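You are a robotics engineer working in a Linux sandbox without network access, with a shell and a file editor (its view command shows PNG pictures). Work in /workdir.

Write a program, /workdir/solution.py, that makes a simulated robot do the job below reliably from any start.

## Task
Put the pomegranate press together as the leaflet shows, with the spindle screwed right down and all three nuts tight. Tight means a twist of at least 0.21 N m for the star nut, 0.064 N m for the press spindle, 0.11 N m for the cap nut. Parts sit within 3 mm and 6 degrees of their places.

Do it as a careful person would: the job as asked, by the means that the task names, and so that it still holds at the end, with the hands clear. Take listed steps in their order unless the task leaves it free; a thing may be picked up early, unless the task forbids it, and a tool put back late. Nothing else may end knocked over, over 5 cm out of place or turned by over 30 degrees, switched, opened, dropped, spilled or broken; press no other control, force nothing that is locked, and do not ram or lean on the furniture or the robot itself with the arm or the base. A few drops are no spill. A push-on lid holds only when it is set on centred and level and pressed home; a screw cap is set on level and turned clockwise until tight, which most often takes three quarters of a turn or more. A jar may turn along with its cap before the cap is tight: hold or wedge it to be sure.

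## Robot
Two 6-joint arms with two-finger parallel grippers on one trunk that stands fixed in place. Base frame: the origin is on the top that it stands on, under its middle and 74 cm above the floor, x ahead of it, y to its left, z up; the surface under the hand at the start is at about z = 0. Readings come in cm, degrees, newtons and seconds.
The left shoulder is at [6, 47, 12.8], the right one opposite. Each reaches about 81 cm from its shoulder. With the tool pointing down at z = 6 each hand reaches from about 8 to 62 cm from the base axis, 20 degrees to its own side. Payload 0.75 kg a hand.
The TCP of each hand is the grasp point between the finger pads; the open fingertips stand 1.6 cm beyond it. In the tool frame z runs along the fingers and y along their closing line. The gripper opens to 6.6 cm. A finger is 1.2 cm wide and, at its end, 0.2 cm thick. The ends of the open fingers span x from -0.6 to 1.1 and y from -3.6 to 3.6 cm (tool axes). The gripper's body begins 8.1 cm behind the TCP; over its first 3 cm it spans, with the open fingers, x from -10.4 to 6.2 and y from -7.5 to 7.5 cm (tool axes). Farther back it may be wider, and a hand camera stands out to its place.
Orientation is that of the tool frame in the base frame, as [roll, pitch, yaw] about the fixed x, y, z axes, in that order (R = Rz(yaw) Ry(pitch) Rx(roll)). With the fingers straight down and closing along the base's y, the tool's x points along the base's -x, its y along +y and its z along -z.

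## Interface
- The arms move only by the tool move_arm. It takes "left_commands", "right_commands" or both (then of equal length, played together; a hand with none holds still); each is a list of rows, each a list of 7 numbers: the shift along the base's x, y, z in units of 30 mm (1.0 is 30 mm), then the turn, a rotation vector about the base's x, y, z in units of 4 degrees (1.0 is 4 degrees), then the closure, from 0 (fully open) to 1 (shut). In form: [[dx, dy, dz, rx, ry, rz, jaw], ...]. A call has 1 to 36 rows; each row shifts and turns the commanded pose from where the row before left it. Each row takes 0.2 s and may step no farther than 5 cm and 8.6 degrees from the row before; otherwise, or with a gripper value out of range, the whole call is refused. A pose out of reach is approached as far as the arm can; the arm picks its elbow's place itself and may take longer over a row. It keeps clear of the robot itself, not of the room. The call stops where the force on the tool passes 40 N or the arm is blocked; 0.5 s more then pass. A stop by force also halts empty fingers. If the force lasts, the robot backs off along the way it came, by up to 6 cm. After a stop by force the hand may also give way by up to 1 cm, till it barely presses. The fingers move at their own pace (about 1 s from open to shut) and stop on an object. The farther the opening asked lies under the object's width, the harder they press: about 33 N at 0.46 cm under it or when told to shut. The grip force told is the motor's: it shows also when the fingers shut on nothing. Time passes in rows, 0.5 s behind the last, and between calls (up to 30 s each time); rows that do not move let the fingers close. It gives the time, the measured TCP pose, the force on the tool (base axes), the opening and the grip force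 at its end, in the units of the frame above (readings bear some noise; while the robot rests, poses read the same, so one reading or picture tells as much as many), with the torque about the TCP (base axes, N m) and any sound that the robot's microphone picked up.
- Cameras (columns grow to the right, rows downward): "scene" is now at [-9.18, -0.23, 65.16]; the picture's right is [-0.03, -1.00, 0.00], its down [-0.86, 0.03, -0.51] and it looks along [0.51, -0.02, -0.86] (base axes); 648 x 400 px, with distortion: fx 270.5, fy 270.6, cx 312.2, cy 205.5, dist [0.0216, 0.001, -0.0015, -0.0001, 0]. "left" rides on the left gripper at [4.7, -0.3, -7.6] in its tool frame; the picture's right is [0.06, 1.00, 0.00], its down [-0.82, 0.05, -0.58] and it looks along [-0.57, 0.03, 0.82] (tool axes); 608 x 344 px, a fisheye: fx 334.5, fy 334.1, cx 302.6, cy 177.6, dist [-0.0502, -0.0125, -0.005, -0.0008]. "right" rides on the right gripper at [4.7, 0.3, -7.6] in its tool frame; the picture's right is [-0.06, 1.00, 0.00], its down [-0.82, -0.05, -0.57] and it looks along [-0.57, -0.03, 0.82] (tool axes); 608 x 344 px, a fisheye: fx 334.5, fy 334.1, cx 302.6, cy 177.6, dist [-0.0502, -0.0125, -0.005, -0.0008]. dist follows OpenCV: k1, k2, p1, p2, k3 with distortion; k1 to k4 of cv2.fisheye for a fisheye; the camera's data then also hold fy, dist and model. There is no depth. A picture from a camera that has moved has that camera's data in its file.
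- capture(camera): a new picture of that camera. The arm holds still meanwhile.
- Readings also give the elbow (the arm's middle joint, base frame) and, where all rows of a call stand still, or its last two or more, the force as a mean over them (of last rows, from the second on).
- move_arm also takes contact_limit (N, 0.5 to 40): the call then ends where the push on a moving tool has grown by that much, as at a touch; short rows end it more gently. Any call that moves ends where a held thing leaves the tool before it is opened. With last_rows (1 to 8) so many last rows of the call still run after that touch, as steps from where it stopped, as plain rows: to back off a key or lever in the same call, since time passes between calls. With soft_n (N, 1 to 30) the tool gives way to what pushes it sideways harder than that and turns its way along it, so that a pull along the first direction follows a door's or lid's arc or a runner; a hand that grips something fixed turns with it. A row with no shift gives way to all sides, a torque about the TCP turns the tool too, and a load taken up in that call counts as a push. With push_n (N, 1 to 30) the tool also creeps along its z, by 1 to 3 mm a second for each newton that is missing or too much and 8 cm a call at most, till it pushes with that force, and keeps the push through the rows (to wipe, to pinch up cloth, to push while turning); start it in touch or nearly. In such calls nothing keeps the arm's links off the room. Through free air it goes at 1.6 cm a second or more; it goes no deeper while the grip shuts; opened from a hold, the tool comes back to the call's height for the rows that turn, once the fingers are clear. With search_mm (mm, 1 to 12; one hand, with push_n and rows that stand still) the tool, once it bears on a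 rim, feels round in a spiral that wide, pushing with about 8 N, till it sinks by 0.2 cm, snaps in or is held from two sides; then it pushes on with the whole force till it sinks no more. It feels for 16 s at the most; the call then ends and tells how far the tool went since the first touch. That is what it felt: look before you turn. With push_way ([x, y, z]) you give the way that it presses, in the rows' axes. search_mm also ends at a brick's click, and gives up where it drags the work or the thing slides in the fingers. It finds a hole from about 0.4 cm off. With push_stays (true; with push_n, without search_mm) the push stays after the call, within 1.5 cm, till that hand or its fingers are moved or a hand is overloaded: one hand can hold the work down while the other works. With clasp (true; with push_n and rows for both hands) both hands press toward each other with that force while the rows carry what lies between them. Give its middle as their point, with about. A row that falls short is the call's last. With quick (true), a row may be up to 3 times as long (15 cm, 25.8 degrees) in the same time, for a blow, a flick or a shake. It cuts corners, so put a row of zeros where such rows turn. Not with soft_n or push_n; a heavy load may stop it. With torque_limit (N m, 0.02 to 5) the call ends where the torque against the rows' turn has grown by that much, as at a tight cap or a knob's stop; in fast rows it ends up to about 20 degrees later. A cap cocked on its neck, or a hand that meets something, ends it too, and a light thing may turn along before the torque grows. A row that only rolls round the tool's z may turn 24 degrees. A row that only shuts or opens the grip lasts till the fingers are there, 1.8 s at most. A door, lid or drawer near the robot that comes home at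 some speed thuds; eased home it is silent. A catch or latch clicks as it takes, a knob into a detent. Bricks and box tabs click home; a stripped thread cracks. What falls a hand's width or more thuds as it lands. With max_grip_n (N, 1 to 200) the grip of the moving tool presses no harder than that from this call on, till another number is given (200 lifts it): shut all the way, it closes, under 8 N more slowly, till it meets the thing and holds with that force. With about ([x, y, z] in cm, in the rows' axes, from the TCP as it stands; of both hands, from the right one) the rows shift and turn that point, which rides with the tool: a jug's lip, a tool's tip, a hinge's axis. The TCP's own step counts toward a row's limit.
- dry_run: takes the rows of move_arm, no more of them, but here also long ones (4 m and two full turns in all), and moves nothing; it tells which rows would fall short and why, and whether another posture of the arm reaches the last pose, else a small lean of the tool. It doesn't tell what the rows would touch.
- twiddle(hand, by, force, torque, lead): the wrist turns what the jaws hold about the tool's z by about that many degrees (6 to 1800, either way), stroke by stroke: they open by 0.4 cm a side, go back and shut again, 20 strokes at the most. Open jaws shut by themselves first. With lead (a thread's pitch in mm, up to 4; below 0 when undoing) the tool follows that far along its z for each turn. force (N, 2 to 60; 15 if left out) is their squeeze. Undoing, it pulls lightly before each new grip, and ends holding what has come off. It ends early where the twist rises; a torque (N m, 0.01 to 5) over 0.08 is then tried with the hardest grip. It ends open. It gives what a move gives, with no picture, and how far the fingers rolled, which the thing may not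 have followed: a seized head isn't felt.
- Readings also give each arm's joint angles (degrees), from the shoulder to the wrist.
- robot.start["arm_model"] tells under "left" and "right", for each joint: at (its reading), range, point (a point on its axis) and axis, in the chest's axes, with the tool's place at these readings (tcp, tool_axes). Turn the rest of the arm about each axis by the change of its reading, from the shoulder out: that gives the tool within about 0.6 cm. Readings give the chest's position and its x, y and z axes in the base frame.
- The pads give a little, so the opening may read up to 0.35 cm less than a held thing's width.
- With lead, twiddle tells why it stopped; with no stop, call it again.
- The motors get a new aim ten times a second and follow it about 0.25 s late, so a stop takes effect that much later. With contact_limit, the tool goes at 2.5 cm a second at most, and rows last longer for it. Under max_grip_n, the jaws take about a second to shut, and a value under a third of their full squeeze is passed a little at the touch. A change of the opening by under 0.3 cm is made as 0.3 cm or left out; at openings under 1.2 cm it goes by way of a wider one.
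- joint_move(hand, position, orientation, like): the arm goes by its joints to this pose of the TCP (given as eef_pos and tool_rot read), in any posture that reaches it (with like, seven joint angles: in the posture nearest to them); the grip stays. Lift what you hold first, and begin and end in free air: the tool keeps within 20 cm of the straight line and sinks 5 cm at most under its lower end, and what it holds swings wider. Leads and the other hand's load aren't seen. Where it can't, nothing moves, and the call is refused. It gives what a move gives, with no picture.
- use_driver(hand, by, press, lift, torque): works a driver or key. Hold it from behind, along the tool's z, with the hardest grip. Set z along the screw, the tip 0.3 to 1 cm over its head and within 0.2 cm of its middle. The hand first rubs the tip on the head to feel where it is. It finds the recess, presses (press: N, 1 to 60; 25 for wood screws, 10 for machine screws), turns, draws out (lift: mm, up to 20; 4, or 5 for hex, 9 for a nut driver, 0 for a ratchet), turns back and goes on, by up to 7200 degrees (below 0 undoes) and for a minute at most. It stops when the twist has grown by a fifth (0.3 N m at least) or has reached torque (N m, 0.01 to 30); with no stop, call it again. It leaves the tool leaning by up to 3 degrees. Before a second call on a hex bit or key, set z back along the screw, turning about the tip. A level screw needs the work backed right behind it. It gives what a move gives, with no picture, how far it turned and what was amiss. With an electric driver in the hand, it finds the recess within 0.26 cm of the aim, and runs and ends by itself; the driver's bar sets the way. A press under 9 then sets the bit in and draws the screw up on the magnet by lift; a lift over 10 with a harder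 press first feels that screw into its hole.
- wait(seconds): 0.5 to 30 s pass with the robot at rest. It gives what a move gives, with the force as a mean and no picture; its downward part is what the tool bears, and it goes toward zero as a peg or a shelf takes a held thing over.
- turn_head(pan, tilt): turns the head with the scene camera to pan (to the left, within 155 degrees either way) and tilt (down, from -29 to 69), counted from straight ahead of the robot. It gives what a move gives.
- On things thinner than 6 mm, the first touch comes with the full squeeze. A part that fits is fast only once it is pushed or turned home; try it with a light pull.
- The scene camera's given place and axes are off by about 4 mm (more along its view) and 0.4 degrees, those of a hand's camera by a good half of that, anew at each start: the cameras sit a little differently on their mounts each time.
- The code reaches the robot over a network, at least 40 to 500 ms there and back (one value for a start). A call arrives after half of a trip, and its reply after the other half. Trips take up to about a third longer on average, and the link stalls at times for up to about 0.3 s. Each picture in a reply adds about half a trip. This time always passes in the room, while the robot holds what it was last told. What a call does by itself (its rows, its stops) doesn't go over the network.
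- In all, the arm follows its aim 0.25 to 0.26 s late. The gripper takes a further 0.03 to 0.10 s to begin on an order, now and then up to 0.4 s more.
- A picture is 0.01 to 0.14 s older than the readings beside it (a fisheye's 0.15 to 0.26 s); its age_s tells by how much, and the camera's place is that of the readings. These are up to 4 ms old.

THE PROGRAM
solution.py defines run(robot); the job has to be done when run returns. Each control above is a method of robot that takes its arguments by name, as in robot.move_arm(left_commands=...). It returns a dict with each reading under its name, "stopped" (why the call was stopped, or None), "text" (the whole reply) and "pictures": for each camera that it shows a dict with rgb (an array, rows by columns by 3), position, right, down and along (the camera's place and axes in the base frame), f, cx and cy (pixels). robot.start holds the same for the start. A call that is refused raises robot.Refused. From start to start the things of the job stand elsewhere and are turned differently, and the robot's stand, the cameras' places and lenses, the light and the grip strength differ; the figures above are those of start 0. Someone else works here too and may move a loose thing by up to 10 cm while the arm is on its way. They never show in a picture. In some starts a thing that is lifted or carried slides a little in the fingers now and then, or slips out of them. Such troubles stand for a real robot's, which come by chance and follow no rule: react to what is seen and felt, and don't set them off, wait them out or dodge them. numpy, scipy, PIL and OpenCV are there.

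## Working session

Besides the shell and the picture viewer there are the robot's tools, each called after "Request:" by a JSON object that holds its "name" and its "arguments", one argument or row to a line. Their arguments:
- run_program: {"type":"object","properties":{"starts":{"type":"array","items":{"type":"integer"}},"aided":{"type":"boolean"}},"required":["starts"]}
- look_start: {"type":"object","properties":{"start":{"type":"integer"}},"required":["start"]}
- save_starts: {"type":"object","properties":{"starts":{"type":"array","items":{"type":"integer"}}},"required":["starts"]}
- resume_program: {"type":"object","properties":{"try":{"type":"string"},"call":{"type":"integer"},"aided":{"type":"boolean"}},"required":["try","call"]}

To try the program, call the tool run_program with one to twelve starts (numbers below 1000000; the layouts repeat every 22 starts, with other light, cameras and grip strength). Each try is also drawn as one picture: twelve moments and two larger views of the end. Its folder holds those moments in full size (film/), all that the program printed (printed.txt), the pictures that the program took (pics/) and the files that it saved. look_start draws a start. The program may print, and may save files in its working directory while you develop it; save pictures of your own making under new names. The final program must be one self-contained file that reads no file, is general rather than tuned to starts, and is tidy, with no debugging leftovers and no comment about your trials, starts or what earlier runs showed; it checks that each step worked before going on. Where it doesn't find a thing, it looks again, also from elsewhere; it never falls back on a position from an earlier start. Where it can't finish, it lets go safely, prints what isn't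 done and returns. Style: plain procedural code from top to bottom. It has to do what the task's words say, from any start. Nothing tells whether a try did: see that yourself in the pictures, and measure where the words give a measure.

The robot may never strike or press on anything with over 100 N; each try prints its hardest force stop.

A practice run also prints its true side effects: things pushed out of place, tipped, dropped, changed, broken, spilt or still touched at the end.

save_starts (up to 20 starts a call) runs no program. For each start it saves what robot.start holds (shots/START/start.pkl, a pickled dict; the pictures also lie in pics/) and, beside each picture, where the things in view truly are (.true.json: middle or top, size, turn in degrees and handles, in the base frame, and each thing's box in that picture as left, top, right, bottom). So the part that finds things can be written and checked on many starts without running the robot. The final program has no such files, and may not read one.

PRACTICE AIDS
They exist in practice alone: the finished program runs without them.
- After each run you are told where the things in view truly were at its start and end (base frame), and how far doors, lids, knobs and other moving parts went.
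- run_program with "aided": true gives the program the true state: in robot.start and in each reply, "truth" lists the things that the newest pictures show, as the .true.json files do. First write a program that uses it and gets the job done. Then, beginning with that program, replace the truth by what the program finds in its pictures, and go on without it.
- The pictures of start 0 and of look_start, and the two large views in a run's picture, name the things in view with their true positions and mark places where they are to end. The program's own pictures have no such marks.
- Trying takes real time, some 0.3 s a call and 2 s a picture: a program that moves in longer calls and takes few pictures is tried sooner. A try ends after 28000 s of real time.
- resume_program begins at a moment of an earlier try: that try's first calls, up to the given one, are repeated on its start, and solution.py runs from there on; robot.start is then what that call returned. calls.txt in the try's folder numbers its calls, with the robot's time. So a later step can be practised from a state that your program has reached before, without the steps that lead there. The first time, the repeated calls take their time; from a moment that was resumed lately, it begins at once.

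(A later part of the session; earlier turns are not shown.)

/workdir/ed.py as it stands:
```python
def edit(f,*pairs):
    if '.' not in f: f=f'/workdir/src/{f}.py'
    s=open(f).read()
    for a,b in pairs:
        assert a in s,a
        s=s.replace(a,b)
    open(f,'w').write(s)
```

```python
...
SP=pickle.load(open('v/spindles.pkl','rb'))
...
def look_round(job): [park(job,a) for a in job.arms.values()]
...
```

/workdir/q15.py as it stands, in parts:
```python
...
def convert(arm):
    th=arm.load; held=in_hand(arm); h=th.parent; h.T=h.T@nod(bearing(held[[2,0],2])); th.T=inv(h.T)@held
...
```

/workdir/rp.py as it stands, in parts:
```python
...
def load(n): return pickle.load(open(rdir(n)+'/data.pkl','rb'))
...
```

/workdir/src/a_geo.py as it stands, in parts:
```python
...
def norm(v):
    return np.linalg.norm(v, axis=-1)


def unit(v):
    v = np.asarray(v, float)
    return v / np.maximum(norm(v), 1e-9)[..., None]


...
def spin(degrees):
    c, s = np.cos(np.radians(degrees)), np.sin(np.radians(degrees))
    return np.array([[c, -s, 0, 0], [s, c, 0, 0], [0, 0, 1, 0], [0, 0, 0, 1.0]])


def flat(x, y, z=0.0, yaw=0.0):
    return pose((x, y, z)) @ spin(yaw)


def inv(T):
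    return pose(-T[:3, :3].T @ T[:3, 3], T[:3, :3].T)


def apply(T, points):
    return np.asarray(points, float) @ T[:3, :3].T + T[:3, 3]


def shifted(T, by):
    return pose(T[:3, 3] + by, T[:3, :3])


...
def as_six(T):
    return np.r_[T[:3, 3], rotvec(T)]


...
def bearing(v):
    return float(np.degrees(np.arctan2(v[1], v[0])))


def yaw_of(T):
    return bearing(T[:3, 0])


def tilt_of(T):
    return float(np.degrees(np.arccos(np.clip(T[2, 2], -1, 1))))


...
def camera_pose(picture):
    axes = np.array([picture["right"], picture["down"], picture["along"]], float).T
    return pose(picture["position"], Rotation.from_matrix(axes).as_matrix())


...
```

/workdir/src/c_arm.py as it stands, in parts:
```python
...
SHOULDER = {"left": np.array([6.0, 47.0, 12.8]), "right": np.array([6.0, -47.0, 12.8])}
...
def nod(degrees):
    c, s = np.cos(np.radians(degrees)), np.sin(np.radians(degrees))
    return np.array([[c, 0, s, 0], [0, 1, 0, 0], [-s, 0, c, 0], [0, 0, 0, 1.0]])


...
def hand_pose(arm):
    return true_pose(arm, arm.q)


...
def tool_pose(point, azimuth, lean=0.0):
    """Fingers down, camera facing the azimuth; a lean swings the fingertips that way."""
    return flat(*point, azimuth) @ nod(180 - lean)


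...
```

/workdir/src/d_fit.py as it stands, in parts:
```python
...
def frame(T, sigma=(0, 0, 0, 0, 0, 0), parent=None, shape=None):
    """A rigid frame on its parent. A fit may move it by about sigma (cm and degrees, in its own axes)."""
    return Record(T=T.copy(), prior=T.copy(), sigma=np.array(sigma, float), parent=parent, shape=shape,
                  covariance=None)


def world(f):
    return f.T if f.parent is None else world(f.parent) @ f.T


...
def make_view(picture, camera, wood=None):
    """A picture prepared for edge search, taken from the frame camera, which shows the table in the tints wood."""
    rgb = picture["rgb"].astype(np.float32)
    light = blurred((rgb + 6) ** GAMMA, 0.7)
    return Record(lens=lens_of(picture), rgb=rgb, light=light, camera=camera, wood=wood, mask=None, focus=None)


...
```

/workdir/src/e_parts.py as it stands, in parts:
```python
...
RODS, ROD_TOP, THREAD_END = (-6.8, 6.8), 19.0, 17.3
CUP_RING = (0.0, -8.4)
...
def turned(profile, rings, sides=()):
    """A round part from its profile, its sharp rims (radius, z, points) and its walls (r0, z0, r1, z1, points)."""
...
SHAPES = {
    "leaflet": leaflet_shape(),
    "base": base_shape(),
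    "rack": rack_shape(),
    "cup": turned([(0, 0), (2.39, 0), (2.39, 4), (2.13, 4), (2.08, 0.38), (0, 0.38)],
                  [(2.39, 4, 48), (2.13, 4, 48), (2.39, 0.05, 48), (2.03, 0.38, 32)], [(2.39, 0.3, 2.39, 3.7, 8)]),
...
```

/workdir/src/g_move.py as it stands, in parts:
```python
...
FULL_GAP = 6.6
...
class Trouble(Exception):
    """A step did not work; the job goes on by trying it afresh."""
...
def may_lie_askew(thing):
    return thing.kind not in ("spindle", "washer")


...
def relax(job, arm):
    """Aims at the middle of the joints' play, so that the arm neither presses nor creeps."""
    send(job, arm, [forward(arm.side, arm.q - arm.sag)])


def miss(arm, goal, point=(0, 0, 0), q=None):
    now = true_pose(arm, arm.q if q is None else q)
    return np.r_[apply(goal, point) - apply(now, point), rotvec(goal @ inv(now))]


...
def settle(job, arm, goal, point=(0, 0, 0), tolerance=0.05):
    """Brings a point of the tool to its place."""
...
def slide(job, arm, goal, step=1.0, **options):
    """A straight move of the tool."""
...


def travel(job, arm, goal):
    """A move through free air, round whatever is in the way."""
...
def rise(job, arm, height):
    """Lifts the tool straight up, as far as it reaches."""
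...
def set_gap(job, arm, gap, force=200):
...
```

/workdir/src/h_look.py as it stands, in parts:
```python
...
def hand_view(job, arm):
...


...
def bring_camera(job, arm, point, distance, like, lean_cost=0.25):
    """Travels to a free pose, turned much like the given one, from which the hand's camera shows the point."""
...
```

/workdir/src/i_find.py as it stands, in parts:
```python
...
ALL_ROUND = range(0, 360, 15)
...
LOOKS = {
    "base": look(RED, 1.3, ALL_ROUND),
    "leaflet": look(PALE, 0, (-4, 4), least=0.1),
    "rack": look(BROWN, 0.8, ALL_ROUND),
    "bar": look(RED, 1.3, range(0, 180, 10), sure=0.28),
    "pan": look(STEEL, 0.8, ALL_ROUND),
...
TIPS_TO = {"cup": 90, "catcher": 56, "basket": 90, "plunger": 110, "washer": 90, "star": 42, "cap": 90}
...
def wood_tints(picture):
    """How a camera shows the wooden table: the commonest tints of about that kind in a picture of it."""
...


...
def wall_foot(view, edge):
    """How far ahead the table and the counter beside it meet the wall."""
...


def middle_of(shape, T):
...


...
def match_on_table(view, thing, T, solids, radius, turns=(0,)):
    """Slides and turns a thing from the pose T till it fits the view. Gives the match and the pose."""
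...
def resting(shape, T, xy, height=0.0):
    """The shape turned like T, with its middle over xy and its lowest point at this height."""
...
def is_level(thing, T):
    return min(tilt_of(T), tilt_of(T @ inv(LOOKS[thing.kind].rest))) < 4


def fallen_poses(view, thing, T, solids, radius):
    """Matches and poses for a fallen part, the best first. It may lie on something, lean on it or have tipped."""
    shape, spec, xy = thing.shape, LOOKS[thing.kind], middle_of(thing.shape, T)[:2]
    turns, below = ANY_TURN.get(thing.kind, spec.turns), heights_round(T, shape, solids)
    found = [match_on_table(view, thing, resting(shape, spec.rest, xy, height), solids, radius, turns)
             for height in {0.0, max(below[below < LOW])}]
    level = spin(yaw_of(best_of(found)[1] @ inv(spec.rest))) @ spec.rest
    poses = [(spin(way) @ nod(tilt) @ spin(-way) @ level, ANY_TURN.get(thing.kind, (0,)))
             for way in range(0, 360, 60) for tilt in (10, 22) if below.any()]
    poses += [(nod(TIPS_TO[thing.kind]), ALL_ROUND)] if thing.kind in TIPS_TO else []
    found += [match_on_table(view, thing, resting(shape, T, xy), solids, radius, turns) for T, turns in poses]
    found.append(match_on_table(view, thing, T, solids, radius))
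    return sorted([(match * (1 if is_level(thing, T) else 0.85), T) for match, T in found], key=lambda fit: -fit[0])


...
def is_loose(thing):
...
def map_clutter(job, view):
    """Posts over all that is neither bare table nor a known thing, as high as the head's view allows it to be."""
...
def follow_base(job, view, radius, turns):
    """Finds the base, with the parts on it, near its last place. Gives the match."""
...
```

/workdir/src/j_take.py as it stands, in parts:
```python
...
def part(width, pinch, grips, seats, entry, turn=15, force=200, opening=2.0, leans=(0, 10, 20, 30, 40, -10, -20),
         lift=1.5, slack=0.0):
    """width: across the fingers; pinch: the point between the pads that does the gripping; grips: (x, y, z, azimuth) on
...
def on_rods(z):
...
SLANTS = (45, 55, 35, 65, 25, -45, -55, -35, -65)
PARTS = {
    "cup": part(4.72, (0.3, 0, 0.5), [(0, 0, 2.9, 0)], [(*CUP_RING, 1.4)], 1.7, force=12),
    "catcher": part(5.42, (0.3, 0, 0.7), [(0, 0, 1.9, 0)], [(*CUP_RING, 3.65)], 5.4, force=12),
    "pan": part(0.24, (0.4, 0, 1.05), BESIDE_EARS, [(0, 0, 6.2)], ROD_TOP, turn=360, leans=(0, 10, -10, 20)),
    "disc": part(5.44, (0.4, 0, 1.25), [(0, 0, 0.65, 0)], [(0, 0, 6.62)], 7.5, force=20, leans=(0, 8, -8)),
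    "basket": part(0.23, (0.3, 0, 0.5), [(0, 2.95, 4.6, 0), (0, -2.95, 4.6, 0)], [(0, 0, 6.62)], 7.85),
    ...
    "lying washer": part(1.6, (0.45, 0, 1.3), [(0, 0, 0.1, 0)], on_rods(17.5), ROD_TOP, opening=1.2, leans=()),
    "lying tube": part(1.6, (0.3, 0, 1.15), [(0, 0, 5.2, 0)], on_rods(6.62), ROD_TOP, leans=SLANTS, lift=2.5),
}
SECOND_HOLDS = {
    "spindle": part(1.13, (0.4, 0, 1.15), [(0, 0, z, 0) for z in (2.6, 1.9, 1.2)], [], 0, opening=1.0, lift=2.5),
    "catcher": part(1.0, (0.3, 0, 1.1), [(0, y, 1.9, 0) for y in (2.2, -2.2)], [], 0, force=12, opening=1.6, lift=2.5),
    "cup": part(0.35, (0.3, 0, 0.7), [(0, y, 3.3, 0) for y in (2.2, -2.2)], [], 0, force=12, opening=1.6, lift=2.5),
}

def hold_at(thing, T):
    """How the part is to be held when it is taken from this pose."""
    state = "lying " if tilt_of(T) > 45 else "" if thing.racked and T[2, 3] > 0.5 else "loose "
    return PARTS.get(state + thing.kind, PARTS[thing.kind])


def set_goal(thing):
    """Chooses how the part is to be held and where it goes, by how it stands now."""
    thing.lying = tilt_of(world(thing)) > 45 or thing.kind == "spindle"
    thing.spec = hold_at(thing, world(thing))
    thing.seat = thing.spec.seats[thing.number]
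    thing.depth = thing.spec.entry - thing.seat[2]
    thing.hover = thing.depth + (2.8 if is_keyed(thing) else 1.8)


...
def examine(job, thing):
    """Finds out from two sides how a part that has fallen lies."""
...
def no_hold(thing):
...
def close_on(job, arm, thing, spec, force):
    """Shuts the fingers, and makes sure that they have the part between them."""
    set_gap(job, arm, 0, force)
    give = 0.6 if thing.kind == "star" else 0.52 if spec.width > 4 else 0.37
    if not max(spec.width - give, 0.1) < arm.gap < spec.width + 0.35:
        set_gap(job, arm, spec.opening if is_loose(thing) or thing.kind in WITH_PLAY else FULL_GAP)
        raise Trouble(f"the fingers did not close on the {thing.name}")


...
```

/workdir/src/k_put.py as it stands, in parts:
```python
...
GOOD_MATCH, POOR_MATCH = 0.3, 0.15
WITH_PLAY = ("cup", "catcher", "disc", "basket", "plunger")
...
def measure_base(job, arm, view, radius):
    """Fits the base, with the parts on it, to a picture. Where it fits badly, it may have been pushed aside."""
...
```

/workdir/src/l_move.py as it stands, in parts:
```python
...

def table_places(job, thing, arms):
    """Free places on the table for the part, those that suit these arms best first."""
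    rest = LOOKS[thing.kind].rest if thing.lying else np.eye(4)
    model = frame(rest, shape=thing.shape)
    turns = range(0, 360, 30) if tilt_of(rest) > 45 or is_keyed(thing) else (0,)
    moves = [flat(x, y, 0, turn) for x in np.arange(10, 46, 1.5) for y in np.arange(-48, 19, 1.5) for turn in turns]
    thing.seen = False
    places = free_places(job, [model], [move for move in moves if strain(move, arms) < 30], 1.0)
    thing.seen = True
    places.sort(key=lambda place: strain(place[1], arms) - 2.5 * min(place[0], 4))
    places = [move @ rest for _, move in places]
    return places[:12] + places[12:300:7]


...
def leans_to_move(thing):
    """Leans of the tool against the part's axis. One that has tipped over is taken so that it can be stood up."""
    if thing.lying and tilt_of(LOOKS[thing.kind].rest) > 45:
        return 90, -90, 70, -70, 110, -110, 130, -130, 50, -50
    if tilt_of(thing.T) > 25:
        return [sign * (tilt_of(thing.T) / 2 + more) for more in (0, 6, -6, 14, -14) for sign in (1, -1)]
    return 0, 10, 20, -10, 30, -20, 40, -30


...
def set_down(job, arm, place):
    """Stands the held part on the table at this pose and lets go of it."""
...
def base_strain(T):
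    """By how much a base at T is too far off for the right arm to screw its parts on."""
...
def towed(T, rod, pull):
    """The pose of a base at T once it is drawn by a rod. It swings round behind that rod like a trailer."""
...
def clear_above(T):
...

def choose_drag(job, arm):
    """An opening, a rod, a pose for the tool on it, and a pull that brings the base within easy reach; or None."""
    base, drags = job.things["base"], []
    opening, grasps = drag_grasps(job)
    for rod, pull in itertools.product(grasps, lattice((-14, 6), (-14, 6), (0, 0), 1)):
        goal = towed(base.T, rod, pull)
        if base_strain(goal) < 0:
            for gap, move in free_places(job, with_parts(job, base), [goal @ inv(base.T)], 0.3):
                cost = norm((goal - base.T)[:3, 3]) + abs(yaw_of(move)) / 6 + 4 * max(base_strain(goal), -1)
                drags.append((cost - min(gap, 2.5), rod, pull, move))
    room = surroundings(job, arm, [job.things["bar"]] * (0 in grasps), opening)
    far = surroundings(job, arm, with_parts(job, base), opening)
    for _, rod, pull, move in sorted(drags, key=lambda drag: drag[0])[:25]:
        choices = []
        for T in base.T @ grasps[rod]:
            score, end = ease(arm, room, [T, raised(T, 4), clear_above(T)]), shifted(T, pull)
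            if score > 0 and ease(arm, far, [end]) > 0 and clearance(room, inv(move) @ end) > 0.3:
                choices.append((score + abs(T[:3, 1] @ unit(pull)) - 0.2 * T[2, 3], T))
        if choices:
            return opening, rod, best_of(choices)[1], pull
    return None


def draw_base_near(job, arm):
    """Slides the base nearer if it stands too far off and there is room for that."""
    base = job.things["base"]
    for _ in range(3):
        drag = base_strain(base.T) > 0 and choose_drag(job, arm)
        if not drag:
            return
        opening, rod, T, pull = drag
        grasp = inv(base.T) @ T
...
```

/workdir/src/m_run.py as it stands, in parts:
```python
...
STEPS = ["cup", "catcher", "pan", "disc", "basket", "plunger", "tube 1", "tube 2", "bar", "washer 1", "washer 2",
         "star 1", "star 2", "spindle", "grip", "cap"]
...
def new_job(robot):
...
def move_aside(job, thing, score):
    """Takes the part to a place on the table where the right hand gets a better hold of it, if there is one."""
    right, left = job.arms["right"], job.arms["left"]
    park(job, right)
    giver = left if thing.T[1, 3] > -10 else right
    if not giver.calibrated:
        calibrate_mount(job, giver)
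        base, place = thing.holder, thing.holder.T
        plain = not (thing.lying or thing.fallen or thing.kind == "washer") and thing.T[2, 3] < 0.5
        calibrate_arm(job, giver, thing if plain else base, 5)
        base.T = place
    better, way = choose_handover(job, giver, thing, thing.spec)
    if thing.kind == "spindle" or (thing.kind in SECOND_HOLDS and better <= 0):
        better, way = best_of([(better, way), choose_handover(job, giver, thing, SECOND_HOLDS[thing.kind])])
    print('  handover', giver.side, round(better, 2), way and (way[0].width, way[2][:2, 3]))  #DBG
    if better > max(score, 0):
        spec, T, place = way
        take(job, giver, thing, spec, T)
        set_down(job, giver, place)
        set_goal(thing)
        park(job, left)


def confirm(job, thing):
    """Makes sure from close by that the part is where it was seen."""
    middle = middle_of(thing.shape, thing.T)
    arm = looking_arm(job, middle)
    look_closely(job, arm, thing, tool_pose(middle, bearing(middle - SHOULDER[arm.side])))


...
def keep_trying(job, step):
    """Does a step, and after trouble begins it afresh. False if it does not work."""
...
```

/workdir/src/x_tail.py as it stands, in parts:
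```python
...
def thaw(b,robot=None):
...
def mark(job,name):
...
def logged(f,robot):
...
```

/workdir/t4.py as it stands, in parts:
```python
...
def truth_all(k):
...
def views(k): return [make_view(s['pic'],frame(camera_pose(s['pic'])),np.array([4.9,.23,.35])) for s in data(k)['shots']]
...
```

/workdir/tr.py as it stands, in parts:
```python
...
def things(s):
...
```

```bash
cd /workdir; cp -r src old/src_073; cat > /tmp/ed1.py <<'E'
from ed import edit
edit('i_find',
 ('''def fallen_poses(view, thing, T, solids, radius):
    """Matches and poses for a fallen part, the best first. It may lie on something, lean on it or have tipped."""
''','''def fallen_poses(view, thing, T, solids, radius):
    """Matches and poses for a fallen part, the best first. It may lie on something, lean on it or have tipped.

    One that a grip has missed may even be upside down."""
'''),
 ('''    poses += [(nod(TIPS_TO[thing.kind]), ALL_ROUND)] if thing.kind in TIPS_TO else []
''','''    poses += [(nod(TIPS_TO[thing.kind]), ALL_ROUND)] if thing.kind in TIPS_TO else []
    poses += [(nod(180), (0,))] if thing.kind in ("cup", "catcher") and thing.failed else []
'''),
 ('''    return min(tilt_of(T), tilt_of(T @ inv(LOOKS[thing.kind].rest))) < 4
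''','''    return min(tilt_of(T), 180 - tilt_of(T), tilt_of(T @ inv(LOOKS[thing.kind].rest))) < 4
'''))
edit('j_take',
 ('''    "lying tube": part(1.6, (0.3, 0, 1.15), [(0, 0, 5.2, 0)], on_rods(6.62), ROD_TOP, leans=SLANTS, lift=2.5),
''','''    "lying tube": part(1.6, (0.3, 0, 1.15), [(0, 0, 5.2, 0)], on_rods(6.62), ROD_TOP, leans=SLANTS, lift=2.5),
    "upturned cup": part(4.72, (0.3, 0, 0.7), [(0, 0, 1.5, 0)], [(*CUP_RING, 1.4)], 1.7, force=12, leans=()),
    "upturned catcher": part(3.55, (0.4, 0, 1.1), [(0, 0, 0.7, 0)], [(*CUP_RING, 3.65)], 5.4, force=15, leans=()),
'''),
 ('''SECOND_HOLDS = {
''','''SECOND_HOLDS = {
    "tube": part(1.6, (0.3, 0, 1.15), [(0, 0, z, 0) for z in (3.3, 5.8, 1.5, 7.6)], [], 0, opening=1.1, lift=3.5),
'''),
 ('''    state = "lying " if tilt_of(T) > 45 else "" if thing.racked and T[2, 3] > 0.5 else "loose "
    return PARTS.get(state + thing.kind, PARTS[thing.kind])
''','''    state = "lying " if tilt_of(T) > 45 else "" if thing.racked and T[2, 3] > 0.5 else "loose "
    return PARTS.get(("upturned " if is_upturned(T) else state) + thing.kind, PARTS[thing.kind])
'''),
 ('''def hold_at(thing, T):''','''def is_upturned(T):
    return tilt_of(T) > 150


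def hold_at(thing, T):'''),
 ('''    thing.spec = hold_at(thing, world(thing))
''','''    thing.spec, thing.upturned = hold_at(thing, world(thing)), is_upturned(world(thing))
'''),
 ('''        set_gap(job, arm, spec.opening if is_loose(thing) or thing.kind in WITH_PLAY else FULL_GAP)
''','''        set_gap(job, arm, spec.opening if is_loose(thing) or thing.kind in WITH_PLAY else FULL_GAP)
        thing.fallen |= is_loose(thing) and thing.kind in TIPS_TO and may_lie_askew(thing)
'''))
edit('l_move',
 ('''def table_places(job, thing, arms):
    """Free places on the table for the part, those that suit these arms best first."""
    rest = LOOKS[thing.kind].rest if thing.lying else np.eye(4)
''','''def table_places(job, thing, arms):
    """Free places on the table for the part, those that suit these arms best first.

    A part that is upside down takes two holds to stand up, so it is laid on its side."""
    rest = LOOKS[thing.kind].rest if thing.lying else np.eye(4)
    if thing.upturned:
        rest = resting(thing.shape, nod(max(TIPS_TO[thing.kind], 70)), np.zeros(2))
'''),
 ('''    if thing.lying and tilt_of(LOOKS[thing.kind].rest) > 45:
        return 90, -90, 70, -70, 110, -110, 130, -130, 50, -50
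''','''    if thing.upturned:
        return 125, -125, 132, -132, 118, -118
    if thing.lying and tilt_of(LOOKS[thing.kind].rest) > 45:
        return 90, -90, 70, -70, 110, -110, 130, -130, 50, -50, 145, -145, 35, -35
'''),
 ('''def choose_drag(job, arm):
    """An opening, a rod, a pose for the tool on it, and a pull that brings the base within easy reach; or None."""
''','''def choose_drag(job, arm, suits):
    """An opening, a rod, a pose for the tool on it, and a pull that brings the base to a pose that suits; or None."""
'''),
 ('''        if base_strain(goal) < 0:
''','''        if suits(goal):
'''))
s=open('src/l_move.py').read()
i=s.index('def draw_base_near')
s=s[:i]+'''def draw_base(job, arm, opening, rod, T, pull):
    """Slides the base over the table, and finds it again."""
    base = job.things["base"]
    grasp = inv(base.T) @ T
    set_gap(job, arm, opening)
    travel(job, arm, clear_above(T))
    if measure_base(job, arm, hand_view(job, arm), 0.7) < POOR_MATCH:
        raise Trouble("the base is not where it was seen")
    T = base.T @ grasp
    slide(job, arm, T, 0.6)
    settle(job, arm, T, tolerance=0.15)
    if norm(miss(arm, T)[:3]) > 1.2:
        raise Trouble("the hand does not get to the base")
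    set_gap(job, arm, 0)
    slide(job, arm, shifted(T, pull + 0.5 * unit(pull)), 0.2)
    relax(job, arm)
    print('  dragged', rod, pull, as_six(base.T)[[0, 1, 5]], end=' ')  #DBG
    base.T = towed(base.T, rod, (hand_pose(arm) - T)[:3, 3] * (1, 1, 0))
    set_gap(job, arm, opening)
    rise(job, arm, (clear_above(T) - T)[2, 3])
    set_gap(job, arm, FULL_GAP)
    middle = apply(base.T, (0, -2, 4))
    bring_camera(job, arm, middle, 27, tool_pose(middle, bearing(middle - SHOULDER[arm.side])))
    print(as_six(base.T)[[0, 1, 5]], end=' ')  #DBG
    match = follow_base(job, hand_view(job, arm), 2.5, range(-20, 21, 4))
    print(round(match, 2), as_six(base.T)[[0, 1, 5]], base_strain(base.T))  #DBG
    if match < 0.25:
        raise Trouble("the base is not where it was drawn")


def draw_base_near(job, arm):
    """Slides the base within easy reach if it stands too far off and there is room for that."""
    for _ in range(3):
        drag = base_strain(job.things["base"].T) > 0 and choose_drag(job, arm, lambda T: base_strain(T) < 0)
        if not drag:
            return
        draw_base(job, arm, *drag)


def draw_base_off(job, arm, thing):
    """Slides the base away from a part that lies on the table too close to it to be taken."""
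    start, points = thing.holder.T, apply(thing.T, thing.shape.corners)

    def room(T):
        return norm(apply(T, on_rods(0) + [(0, 0, 0), (*CUP_RING, 0)])[:, None, :2] - points[:, :2]).min()

    def suits(T):
        return room(T) > room(start) + 3 and base_strain(T) < max(base_strain(start), 0)

    drag = room(start) < 9 and points[:, 2].min() < 0.7 and choose_drag(job, arm, suits)
    if drag:
        draw_base(job, arm, *drag)
'''
open('src/l_move.py','w').write(s)
edit('m_run',
 ('''        set_down(job, giver, place)
        set_goal(thing)
''','''        set_down(job, giver, place)
        if thing.upturned:
            thing.fallen = True
            examine(job, thing)
        set_goal(thing)
'''),
 ('''            confirm(job, thing)
        raise no_hold(thing)
''','''            confirm(job, thing)
        elif thing.hemmed_in > 0.3:
            draw_base_off(job, arm, thing)
        raise no_hold(thing)
'''))
E
PYTHONPATH=/workdir python /tmp/ed1.py; cat rp.py; cat > q80.py <<'E'
exec(open('rp.py').read())
import json
from PIL import Image
def pic(run,n):
    p=json.load(open(f'runs/{run}/pics/{n}.json')); p['rgb']=np.array(Image.open(f'runs/{run}/pics/{n}.png').convert('RGB')); return p
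job=thaw(open('v/job7.pkl','rb').read()); th=job.things['catcher']; th.fallen=True
import copy
S0=SHAPES['catcher']
S1=turned([(0, 0), (1.7, 0), (1.9, 1.8), (2.71, 1.8), (2.71, 2), (1.82, 2), (1.52, 0.28), (0, 0.28)],[(2.71, 2, 48), (1.82, 2, 48), (1.52, 0.28, 32),(1.7,0,32),(2.71,1.8,48),(1.9,1.8,32)])
for n in ('251_right','254_right','257_right','259_right','276_right','279_right','108_right','113_right','116_right'):
    p=pic('074_start1041',n); v=make_view(p,frame(camera_pose(p)),job.wood['right'])
    C=camera_pose(p); 
    ray=C[:3,2]; xy=(C[:3,3]+ray*(1-C[2,3])/ray[2])[:2]
    out=[]
    for S in (S0,S1):
        th.shape=S
        for T in (np.eye(4),nod(180)):
            m,U=match_on_table(v,th,resting(S,T,xy),[],5.5)
            out.append((round(m,2),middle_of(S,U).round(1).tolist(),round(tilt_of(U))))
    print(n,out)
E
python q80.py
```

```text
import sys,pickle,glob
exec(open('/workdir/build.py').read().split("if __name__")[0])
exec(body(False)); exec(open('/workdir/src/x_tail.py').read())
def rdir(n): return glob.glob(f'/workdir/runs/{n:03d}_*' if isinstance(n,int) else f'/workdir/runs/{n[0]:03d}_start{n[1]}')[0]
def load(n): return pickle.load(open(rdir(n)+'/data.pkl','rb'))
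def state(n,name): return thaw(open(rdir(n)+f'/state_{name}.pkl','rb').read())
def shot(n,i):
    "job (as it was when the picture was taken), view and record of a recorded picture"
    s=pickle.load(open(rdir(n)+f'/shots/{i:03d}.pkl','rb')); p=s['pic']; p['rgb']=cv2.imdecode(p['rgb'],1); job=thaw(s['job'])
    job.robot=Record(capture=lambda camera:{'pictures':{camera:p}},truth=s['truth'],known=truth_things(s['truth']))
    v=make_view(p,frame(shifted(camera_pose(p),job.head_shift)),job.wood["scene"]) if s['cam']=='scene' else hand_view(job,job.arms[s['cam']])
    return job,v,s
from mt import mont
def over(view,bodies,solids=(),sc=1.5,crop=False,tag=''):
    im=cv2.resize((255*(view.rgb[:,:,::-1]/255.)**.75).astype(np.uint8),None,fx=sc,fy=sc,interpolation=cv2.INTER_CUBIC); P=[]
    for b in bodies:
        e=visible_edges(view,b,list(bodies)+list(solids))
        if not len(e.index): continue
        find_edges(e,2); w=edge_errors(e,1.0)[2]; P.append((e.pixels+.5)*sc-.5)
        for p,ww in zip(P[-1],w): cv2.circle(im,tuple(np.round(p*16).astype(int)),16,(0,255,0) if ww>.15 else (255,0,255),-1,cv2.LINE_AA,4)
    if crop and P:
        P=np.vstack(P); a=np.maximum(P.min(0)-25,0).astype(int); b=(P.max(0)+25).astype(int); im=im[a[1]:b[1],a[0]:b[0]]
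    im=im[::-1,::-1].copy() if view.lens.fisheye else im
    cv2.putText(im,str(tag),(4,16),0,.6,(0,255,255),1); return im
def dimfit(sights,P,Sg,reaches=(4,3,2,2,1.5)):
    "bodies with .make(P) are rebuilt; frames with sigma are free"
    keys=list(Sg); P0=dict(P); free=[]
    for view,bodies,_ in sights:
        for f in chain(view.camera)+[g for b in bodies for g in chain(b)]:
            if f.sigma.any() and not any(f is g for g in free): free.append(f)
    allb={id(b):b for _,bs,os_ in sights for b in bs+os_ if hasattr(b,'make')}
    sigma=np.r_[np.maximum(np.concatenate([f.sigma for f in free]),1e-5),[Sg[k] for k in keys]]
    for reach in reaches:
      for tol in reach*np.array([.6,.4]):
        made={}
        for b in allb.values():
            if b.make not in made: made[b.make]=[b.make(P)]+[b.make({**P,k:P[k]+.01}) for k in keys]
            b.shape=made[b.make][0]
        H=np.diag(sigma**-2.); pull=H@np.r_[np.concatenate([as_six(inv(f.prior)@f.T) for f in free]),[P[k]-P0[k] for k in keys]]
        for view,bodies,others in sights:
            for b in bodies:
                e=visible_edges(view,b,bodies+others)
                if not len(e.index): continue
                find_edges(e,reach); placed,err,w,g=edge_errors(e,tol); J=edge_jacobian(e,placed,g,free); K=np.zeros((len(err),len(keys)))
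                if hasattr(b,'make'):
                    T=world(b); eye=apply(inv(T),world(view.camera)[:3,3])
                    for j,sh in enumerate(made[b.make][1:]): K[:,j]=(((edges_seen_from(sh,eye)[0][e.index]-e.points)@T[:3,:3].T)*g).sum(1)/.01
                J=np.c_[J,K]; W=J.T*w/tol**2; H+=W@J; pull+=W@err
        st=np.linalg.solve(H,-pull)
        for i,f in enumerate(free): f.T=f.T@from_six(st[6*i:6*i+6])
        for j,k in enumerate(keys): P[k]+=st[6*len(free)+j]
    sd=np.sqrt(np.diag(np.linalg.inv(H)))[6*len(free):]
    print({k:f'{P[k]:.3f}~{s:.3f}' for k,s in zip(keys,sd)})
search=_search
def truly(*a): return ""
251_right [(0.32, [31.7, -30.2, 0.9], 2), (0.58, [32.8, -30.6, 1.0], 179), (0.25, [32.2, -30.2, 0.5], 1), (0.36, [32.9, -30.6, 0.5], 177)]
254_right [(0.18, [32.0, -30.5, 0.9], 1), (0.57, [32.4, -30.6, 1.0], 180), (0.2, [32.2, -30.9, 0.9], 1), (0.41, [32.4, -30.6, 0.5], 177)]
257_right [(0.29, [33.1, -30.1, 0.5], 3), (0.64, [32.9, -30.7, 1.0], 180), (0.23, [33.1, -30.1, 0.6], 2), (0.5, [32.9, -30.7, 1.0], 179)]
259_right [(0.14, [32.7, -30.9, 0.7], 1), (0.27, [31.6, -31.7, 1.0], 180), (0.13, [32.5, -30.7, 0.9], 1), (0.15, [32.1, -30.9, 0.8], 177)]
276_right [(0.28, [32.3, -31.5, 0.6], 1), (0.56, [32.4, -30.7, 1.1], 179), (0.25, [32.3, -31.5, 0.7], 1), (0.37, [32.4, -30.8, 0.7], 176)]
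279_right [(0.1, [35.3, -29.4, 0.9], 1), (0.11, [29.5, -30.2, 1.0], 180), (0.09, [35.4, -29.4, 0.9], 1), (0.08, [35.9, -28.6, 0.9], 178)]
108_right [(0.06, [28.6, -17.1, 1.0], 1), (0.14, [25.7, -12.0, 1.0], 179), (0.07, [26.4, -12.7, 1.0], 0), (0.09, [29.0, -17.9, 1.0], 180)]
113_right [(0.41, [55.3, -50.1, 1.0], 2), (0.25, [56.0, -50.3, 1.1], 179), (0.39, [55.3, -50.1, 1.0], 2), (0.17, [56.0, -51.0, 0.8], 178)]
116_right [(0.12, [56.4, -50.3, 0.9], 0), (0.26, [56.4, -50.9, 0.9], 180), (0.13, [56.0, -50.9, 0.9], 1), (0.16, [56.2, -51.1, 0.9], 179)]
```

```bash
cd /workdir; cat > q81.py <<'E'
import sys; arg=sys.argv[1]; sys.argv[1]='[]'
exec(open('ghost.py').read())
def prep(k,done):
    job=thaw(open(f'v/job{k}.pkl','rb').read()); T=t4.truth_all(k); sh=(T['base']-job.things['base'].T)[:3,3]*(1,1,0); job.reply={h+n:[0,0,0] for h in ('left','right') for n in('_force','_ft_torque','_finger_force')}; job.reply['stopped']=None
    for n,th in job.things.items():
        if n=='spindle': th.T=shifted(SP[k],-sh); th.seen=True
        if not th.seen:
            c=[X for m,X in T.items() if m.split()[0]==th.kind]; o=job.things['star 1'].T
            th.T=shifted(flat(*max(c,key=lambda X:norm((X-o)[:3,3]))[:2,3]),-sh); th.seen=True
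    map_clutter(job,t4.views(k)[0]); job.wall=wall_foot(t4.views(k)[0],job.edge)-1
    job.arms['right'].calibrated=True
    for a in job.arms.values(): a.aim_known=True
    look_round(job); draw_base_near(job,job.arms['right'])
    for n in STEPS[:done]:
        th=job.things[n]; set_goal(th); th.T=flat(*th.seat); th.parent=job.things['base']; th.done=True; th.racked=False
    return job
def examine(job,th):
    if 60<tilt_of(th.T)<80: 
        th.T=resting(th.shape,spin(bearing(th.T[:3,2]))@nod(56),middle_of(th.shape,th.T)[:2])
    th.measured=True; print('examine',round(tilt_of(th.T)))
def debug_trouble(*a): pass
if __name__=='__main__' and arg in('t','t2'):
    job=prep(5,6); th=job.things['tube 1']; th.racked=False; th.fallen=True; print(as_six(job.things['base'].T))
    if arg=='t2': del SECOND_HOLDS['tube']
    B=job.things['base'].T
    th.T=resting(th.shape,spin(yaw_of(B)+90-5)@nod(90),apply(B,(11.1,-2,0))[:2])
    t0=time.time(); print(keep_trying(job,fit_next_part),time.time()-t0)
if __name__=='__main__' and arg in('catcher','cup'):
    job=prep(7,arg=='catcher'); th=job.things[arg]; th.fallen=True; print(as_six(job.things['base'].T))
    th.T=resting(th.shape,nod(180),np.array((32.6,-30.6)))
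    t0=time.time(); print(keep_trying(job,fit_next_part),time.time()-t0)
E
for a in t t2 catcher cup; do (python q81.py $a 2>&1 | grep -E "grasp|handover|Trouble|True|False|examine|dragged|Error|line|^\[" | grep -v "at grasp\|line up\|threaded" | cut -c1-200 > /tmp/o_$a.txt) & done; wait; for a in t t2 catcher cup; do echo "-- $a"; cat /tmp/o_$a.txt; done
```

```text
-- t
[ 32.14 -12.65   0.01  -0.08  -0.08   7.72]
examine 90
  grasp -9
  handover right -9 None
Trouble: there is no room to take the tube 1.
examine 90
  grasp -9
  handover right -9 None
Trouble: there is no room to take the tube 1.
examine 90
  grasp -9
  handover right 0.22 (1.6, array([ 12.22, -15.94]))
True 13.181559562683105
-- t2
[ 32.14 -12.65   0.01  -0.08  -0.08   7.72]
examine 90
  grasp -9
  handover right -9 None
Trouble: there is no room to take the tube 1.
examine 90
  grasp -9
  handover right -9 None
Trouble: there is no room to take the tube 1.
examine 90
  grasp -9
  handover right -9 None
  dragged 6.8 [-3. -1.  0.] [ 32.14 -12.65   7.72] [ 28.71 -14.1   10.27] 0.5 [ 28.71 -14.1   10.27] -6.466650273999711
Trouble: there is no room to take the tube 1.
examine 90
  grasp -9
  handover right 1.74 (1.6, array([ 37.56, -42.77]))
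True 11.46495795249939
-- catcher
  dragged -6.8 [-2.  0.  0.] [ 40.71 -16.16 -95.15] [ 39.26 -16.18 -86.27] 0.5 [ 39.26 -16.18 -86.27] -1.5863088774444378
[ 39.26 -16.18   0.    -0.01   0.06 -86.27]
examine 180
  grasp -9
  handover right -9 None
Trouble: there is no room to take the catcher.
examine 180
  grasp -9
  handover right -9 None
Trouble: there is no room to take the catcher.
examine 180
  grasp -9
  handover right 0.02 (3.55, array([ 17.89, -13.5 ]))
examine 56
True 15.313371896743774
-- cup
  dragged -6.8 [-2.  0.  0.] [ 40.71 -16.16 -95.15] [ 39.26 -16.18 -86.27] 0.5 [ 39.26 -16.18 -86.27] -1.5863088774444378
[ 39.26 -16.18   0.    -0.01   0.06 -86.27]
examine 180
  grasp -9
  handover right 1.29 (4.72, array([ 14.27, -14.5 ]))
examine 90
True 9.412327527999878
```

```bash
cd /workdir; cat > /tmp/ed2.py <<'E'
from ed import edit
edit('l_move',
 ('nod(max(TIPS_TO[thing.kind], 70))','nod(90)'),
 ('return 125, -125, 132, -132, 118, -118','return 135, -135, 145, -145, 125, -125'))
edit('m_run',
 ('''        if not thing.measured:
            confirm(job, thing)
        elif thing.hemmed_in > 0.3:
            draw_base_off(job, arm, thing)
''','''        if thing.measured:
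            draw_base_off(job, arm, thing)
        else:
            confirm(job, thing)
'''))
E
PYTHONPATH=/workdir python /tmp/ed2.py
for a in t catcher cup; do (python q81.py $a 2>&1 | grep -E "grasp|handover|Trouble|True|False|examine|dragged|Error|line|^\[" | grep -v "at grasp\|line up\|threaded" | cut -c1-200 > /tmp/o_$a.txt) & done; wait; for a in t catcher cup; do echo "-- $a"; cat /tmp/o_$a.txt; done; grep -n "def calibrate_arm" -A45 src/h_look.py; grep -n "def new_arm" -A14 src/*.py;  grep -n "def lose_aim" -A26 src/g_move.py; cat build.py
```

```text
-- t
[ 32.14 -12.65   0.01  -0.08  -0.08   7.72]
examine 90
  grasp -9
  handover right -9 None
  dragged 6.8 [-3. -1.  0.] [ 32.14 -12.65   7.72] [ 28.71 -14.1   10.27] 0.5 [ 28.71 -14.1   10.27] -6.466650273999711
Trouble: there is no room to take the tube 1.
examine 90
  grasp -9
  handover right 1.74 (1.6, array([ 37.56, -42.77]))
True 7.926658868789673
-- catcher
  dragged -6.8 [-2.  0.  0.] [ 40.71 -16.16 -95.15] [ 39.26 -16.18 -86.27] 0.5 [ 39.26 -16.18 -86.27] -1.5863088774444378
[ 39.26 -16.18   0.    -0.01   0.06 -86.27]
examine 180
  grasp -9
  handover right 1.14 (3.55, array([ 19.87, -13.  ]))
examine 90
True 6.363638877868652
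-- cup
  dragged -6.8 [-2.  0.  0.] [ 40.71 -16.16 -95.15] [ 39.26 -16.18 -86.27] 0.5 [ 39.26 -16.18 -86.27] -1.5863088774444378
[ 39.26 -16.18   0.    -0.01   0.06 -86.27]
examine 180
  grasp -9
  handover right 1.29 (4.72, array([ 14.27, -14.5 ]))
examine 90
True 6.036601305007935
130:def calibrate_arm(job, arm, mark, count):
131-    """Looks at a thing from well spread postures to learn how the tool's true pose differs from the read one."""
132-    set_gap(job, arm, FULL_GAP)
133-    room = surroundings(job, arm)
134-    large = mark.kind == "base"
135-    centre = apply(mark.T, (0, -2, 4) if large else (0, 0, 1))
136-    toward = bearing(centre - SHOULDER[arm.side])
137-    looks = itertools.product((26, 32) if large else (21, 26), range(-120, 121, 30), (-10, 10, 30, 45), (-12, 12))
138-    poses = [looking_at(arm, centre, distance, toward + azimuth, lean, bank) for distance, azimuth, lean, bank in looks]
139-    poses = [(motor_angles(arm, T), T) for T in poses]
140-    poses = [(q, T) for q, T in poses if within_limits(q, 4) and abs(q[3]) < 50 and clearance(room, T, 3) > 4]
141-    sightings, visited, first = [], [arm.q], mark.T
142-    for _ in range(2 * count):
143-        if not poses or len(sightings) >= count:
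144-            break
145-        spread = [min(norm((q - v) * (2, 2, 1, 2, 1, 0.5)) for v in visited) for q, _ in poses]
146-        q, T = poses.pop(int(np.argmax(spread)))
147-        try:
148-            travel(job, arm, T)
149-        except Trouble:
150-            continue
151-        visited.append(q)
152-        view = hand_view(job, arm)
153-        mark.T = flat(*mark.T[:2, 3], 0, yaw_of(mark.T))
154-        seen = frame(mark.T, (2, 2, 1, 3, 3, 6), shape=mark.shape)
155-        carried = [frame(thing.T, parent=seen, shape=thing.shape) for thing in with_parts(job, mark)[1:]]
156-        early = len(sightings) < 2
157-        if search(view, seen, [seen] + carried, [], 4.5 if early else 2, range(-12, 13, 4) if early else (-2, 2)) > 0.3:
158-            doubt = 2 * seen.covariance + np.diag(np.square([0.1, 0.1, 0.1, 0.25, 0.25, 0.35]))
159-            sightings.append((arm.q, inv(arm.hand.T) @ seen.T, np.linalg.cholesky(np.linalg.inv(doubt)).T))
160-            misfits = solve_errors(arm, mark, first, sightings)
161-    if len(sightings) < 3 or np.median(misfits) > 5:
162-        raise Trouble(f"the {mark.kind} was not seen well enough to calibrate the {arm.side} arm")
163-    arm.calibrated = True
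164-    print('  calibrated', arm.side, misfits, arm.errors)  #DBG
src/g_move.py:14:def new_arm(start, side):
src/g_move.py-15-    T = read_pose(start, side)
src/g_move.py-16-    return Record(side=side, q=inverse(side, T, np.inf), hand=frame(T), aim=T, aim_known=False,
src/g_move.py-17-                  jaw=0.0, gap=start[side + "_finger_gap"], load=None, load_gap=0.0,
src/g_move.py-18-                  errors=np.zeros(12), mount=inv(T) @ camera_pose(start["pictures"][side]), calibrated=False,
src/g_move.py-19-                  sag=np.array([0, 0.8, 0.3, 0, 0, 0]), play=JOINT_PLAY.copy())
src/g_move.py-20-
src/g_move.py-21-
src/g_move.py-22-def is_keyed(thing):
src/g_move.py-23-    return thing.kind in ("pan", "bar")
src/g_move.py-24-
src/g_move.py-25-
src/g_move.py-26-def may_lie_askew(thing):
src/g_move.py-27-    return thing.kind not in ("spindle", "washer")
src/g_move.py-28-
71:def lose_aim(arm):
72-    """The robot has chosen its commanded pose itself; it lies near the pose that was reached."""
73-    arm.sag = np.clip(arm.sag, -1, 2.5) * BEARS_WEIGHT
74-    arm.aim, arm.aim_known = forward(arm.side, arm.q - np.maximum(arm.sag - arm.play, 0) * BEARS_WEIGHT), False
75-
76-
77-def regain_aim(job, arm):
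78-    """Gives the arm a known commanded pose again, with its elbow clearly bent. Only in free air."""
79-    bend = max(20 - arm.q[2], 0) * np.array([0, -0.5, 1, 0, -0.5, 0])
80-    q = np.clip(arm.q + bend - arm.sag * BEARS_WEIGHT, JOINT_LOW, JOINT_HIGH)
81-    aim, like = forward(arm.side, q), np.array(job.reply[arm.side + "_joint angles"], float)
82-    angles, like[[1, 3, 5]] = Rotation.from_matrix(aim[:3, :3]).as_euler("xyz", degrees=True), q[[1, 2, 4]]
83-    try:
84-        command(job, "joint_move", hand=arm.side, position=aim[:3, 3].tolist(), orientation=angles.tolist(),
85-                like=like.tolist())
86-    except Trouble:
87-        return
88-    arm.aim, arm.aim_known, arm.sag = aim, True, arm.sag * BEARS_WEIGHT
89-
90-
91-def play(job, arm, rows, **options):
92-    """False if the robot stopped or fell short."""
93-    for k in range(0, len(rows), 36):
94-        reply = command(job, "move_arm", **{arm.side + "_commands": rows[k:k + 36]}, **options)
95-        if reply["stopped"] or "short" in reply["text"]:
96-            lose_aim(arm)
97-            return False
import sys,re,glob
def body(final):
    out=[]
    for f in sorted(glob.glob('/workdir/src/[a-w]_*.py')):
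        s=open(f).read()
        s=re.sub(r'^from [a-z]_\w+ import \*\n','',s,flags=re.M)
        if 'a_geo' not in f: s=re.sub(r'^from scipy.*\n','',s,flags=re.M)
        if final: s=re.sub(r'^.*#DBG\n','',s,flags=re.M)
        out.append(s.strip('\n'))
    return '\n\n\n'.join(out)+'\n'
if __name__=='__main__':
    if sys.argv[1]=='final': s=body(True)
    else: s=body(False)+'\n'+open('/workdir/src/x_tail.py').read()+'\n'+(open(sys.argv[1]).read() if sys.argv[1]!='dev' else '')
    open('/workdir/solution.py','w').write(s); compile(s,'solution.py','exec')
```

```bash
cd /workdir; cat > e20.py <<'E'
import json
from PIL import Image
def pic(run,n):
    p=json.load(open(f'/workdir/runs/{run}/pics/{n}.json')); p['rgb']=np.array(Image.open(f'/workdir/runs/{run}/pics/{n}.png').convert('RGB')); return p
def exp(robot):
    tube=robot.start['time']>690
    run='074_start1039' if tube else '074_start1041'
    r=robot.wait(seconds=0.5); pics={c:robot.capture(camera=c)['pictures'][c] for c in('left','right')}
    robot.start={**r,'pictures':pics}
    job=new_job(robot); job.wood={c:wood_tints(pic(run,'000_'+c)) for c in('scene','left','right')}
    base=job.things['base']
    for a in job.arms.values(): a.jaw=max(1-a.gap/FULL_GAP,0)
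    for n in STEPS[:6 if tube else 1]:
        th=job.things[n]; set_goal(th); th.T=flat(*th.seat); th.parent=base; th.done=th.seen=True
    if tube:
        base.T=flat(32.1,-12.6,0,8); base.seen=True
        th=job.things['tube 1']; th.racked=False; th.fallen=True; th.T=flat(43,-13)@LOOKS['tube'].rest
    keep_trying(job,get_ready); mark(job,'ready')
    last=job.things['tube 1' if tube else 'pan']
    while not last.done:
        if not keep_trying(job,fit_next_part): break
        mark(job,[n for n in STEPS if job.things[n].done][-1])
def run(robot): logged(exp,robot)
E
python build.py e20.py
```

```text
(no output)
```

Request:
{"name": "resume_program", "arguments": {
  "try": "074_start1041",
  "call": 231,
  "aided": true
}}

```text
start 1041: the program ran to its end; ended at 1450 s after 323 calls; force stops 0; side effects: none; picture: runs/075_start1041/film.png
truly, at the start (base frame, cm): press base middle [37.0, -16.1, 9.5], turned -96.0 degrees; juice cup middle [17.8, -18.9, 2.0], turned 110.0 degrees; seed catcher middle [55.4, -50.4, 1.0], turned 155.0 degrees; juice pan middle [36.5, 6.8, 0.8], turned -83.0 degrees; drain disc middle [32.3, 25.3, 0.6], turned -69.0 degrees; press basket middle [14.0, -2.9, 2.8], turned -93.0 degrees; press plunger middle [23.1, 14.9, 2.9], turned 174.0 degrees; spacer tube middle [46.5, -29.5, 5.3], turned -90.0 degrees; spacer tube middle [46.5, -34.5, 5.3], turned -90.0 degrees; crossbar middle [27.7, -40.8, 0.9], turned -104.0 degrees; washer middle [46.4, -45.3, 1.7], turned -90.0 degrees; washer middle [46.4, -49.9, 1.7], turned -90.0 degrees; hand grip middle [7.4, -33.2, 0.6], turned 90.0 degrees; star nut middle [51.3, -21.3, 0.9], turned 78.0 degrees; star nut middle [37.5, -41.0, 0.9], turned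 110.0 degrees; press spindle middle [55.7, -35.4, 1.3], turned -59.0 degrees
truly, at the end (base frame, cm): press base middle [36.1, -17.0, 9.5], turned -91.0 degrees; juice cup middle [31.1, -16.8, 3.4], turned 159.0 degrees; seed catcher middle [38.9, -31.0, 1.0], turned -45.0 degrees; juice pan middle [19.2, -14.8, 0.8], turned 30.0 degrees; drain disc middle [32.3, 25.3, 0.6], turned -69.0 degrees; press basket middle [14.0, -2.9, 2.8], turned -93.0 degrees; press plunger middle [23.1, 14.9, 2.9], turned 174.0 degrees; spacer tube middle [46.5, -29.5, 5.3], turned -90.0 degrees; spacer tube middle [46.5, -34.5, 5.3], turned -90.0 degrees; crossbar middle [27.7, -40.8, 0.9], turned -104.0 degrees; washer middle [46.4, -49.9, 1.7], turned -90.0 degrees; hand grip middle [7.4, -33.2, 0.6], turned 90.0 degrees; star nut middle [51.3, -21.3, 0.9], turned 78.0 degrees; star nut middle [37.5, -41.0, 0.9], turned 110.0 degrees; press spindle middle [55.7, -35.4, 1.3], turned -59.0 degrees; cap nut middle [34.4, -46.5, 0.9], turned -167.0 degrees
['== ready call 41 shot 15 t=662.8'] ['Trouble: the catcher is not where it was seen.', 'Trouble: the catcher is not where it was seen.', 'Trouble: the catcher is not where it was seen.', 'Trouble: the fingers did not close on the catcher.', 'Trouble: the catcher is not where it was seen.', 'Trouble: the base was not seen well enough to calibrate the left arm.', 'Trouble: the base was not seen well enough to calibrate the left arm.', 'Trouble: the base was not seen well enough to calibrate the left arm.']
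```

Request:
{"name": "resume_program", "arguments": {
  "try": "074_start1039",
  "call": 309,
  "aided": true
}}

```text
start 1039: the program ran to its end; ended at 950 s after 81 calls; force stops 0; side effects: none; picture: runs/076_start1039/film.png
truly, at the start (base frame, cm): press base middle [32.3, -15.6, 9.5], turned 8.0 degrees; juice cup middle [12.0, -28.1, 2.0], turned -65.0 degrees; seed catcher middle [33.6, -52.2, 1.0], turned 165.0 degrees; juice pan middle [42.4, 5.0, 0.8], turned -100.0 degrees; drain disc middle [23.9, 9.7, 0.6], turned 6.0 degrees; press basket middle [28.2, -0.4, 2.8], turned 2.0 degrees; press plunger middle [10.0, -0.2, 2.9], turned -65.0 degrees; spacer tube middle [61.6, -23.1, 5.3], turned -110.0 degrees; spacer tube middle [59.8, -27.8, 5.3], turned -110.0 degrees; crossbar middle [30.6, -36.8, 0.9], turned -87.0 degrees; washer middle [56.1, -37.9, 1.7], turned -110.0 degrees; washer middle [54.5, -42.2, 1.7], turned -110.0 degrees; hand grip middle [21.4, -43.4, 0.6], turned -119.0 degrees; star nut middle [46.6, -29.8, 0.9], turned 105.0 degrees; star nut middle [37.5, -30.4, 0.9], turned 103.0 degrees; press spindle middle [53.0, -31.6, 1.3], turned 144.0 degrees
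truly, at the end (base frame, cm): press base middle [32.3, -15.6, 9.5], turned 8.0 degrees; juice cup middle [33.0, -20.6, 3.4], turned -14.0 degrees; seed catcher middle [33.0, -20.8, 4.7], turned 46.0 degrees; juice pan middle [32.0, -13.8, 7.0], turned 8.0 degrees; press basket middle [31.8, -12.3, 9.4], turned 69.0 degrees; press plunger middle [31.8, -12.3, 10.7], turned 31.0 degrees; spacer tube middle [43.1, -12.8, 0.7], turned 166.0 degrees; spacer tube middle [59.0, -27.7, 5.3], turned -108.0 degrees; crossbar middle [30.6, -36.8, 0.9], turned -87.0 degrees; hand grip middle [21.4, -43.4, 0.6], turned -119.0 degrees; star nut middle [46.6, -29.8, 0.9], turned 105.0 degrees; star nut middle [37.5, -30.4, 0.9], turned 103.0 degrees; press spindle middle [53.0, -31.6, 1.3], turned 144.0 degrees; cap nut middle [40.7, -48.8, 0.9], turned -170.0 degrees; glazed scallop middle [27.4, 47.2, 1.4], turned 90.0 degrees; tasting pick middle [45.3, 48.4, 4.3], turned -90.0 degrees
['== ready call 41 shot 15 t=798.9'] ['Trouble: the tube 1 is not where it was seen.', 'Trouble: there is no room to take the tube 1.', 'Trouble: there is no room to take the tube 1.', 'Trouble: there is no room to take the tube 1.', 'Trouble: there is no room to take the tube 1.', 'Trouble: there is no room to take the tube 1.', 'Trouble: there is no room to take the tube 1.', 'Trouble: there is no room to take the tube 1.']
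```

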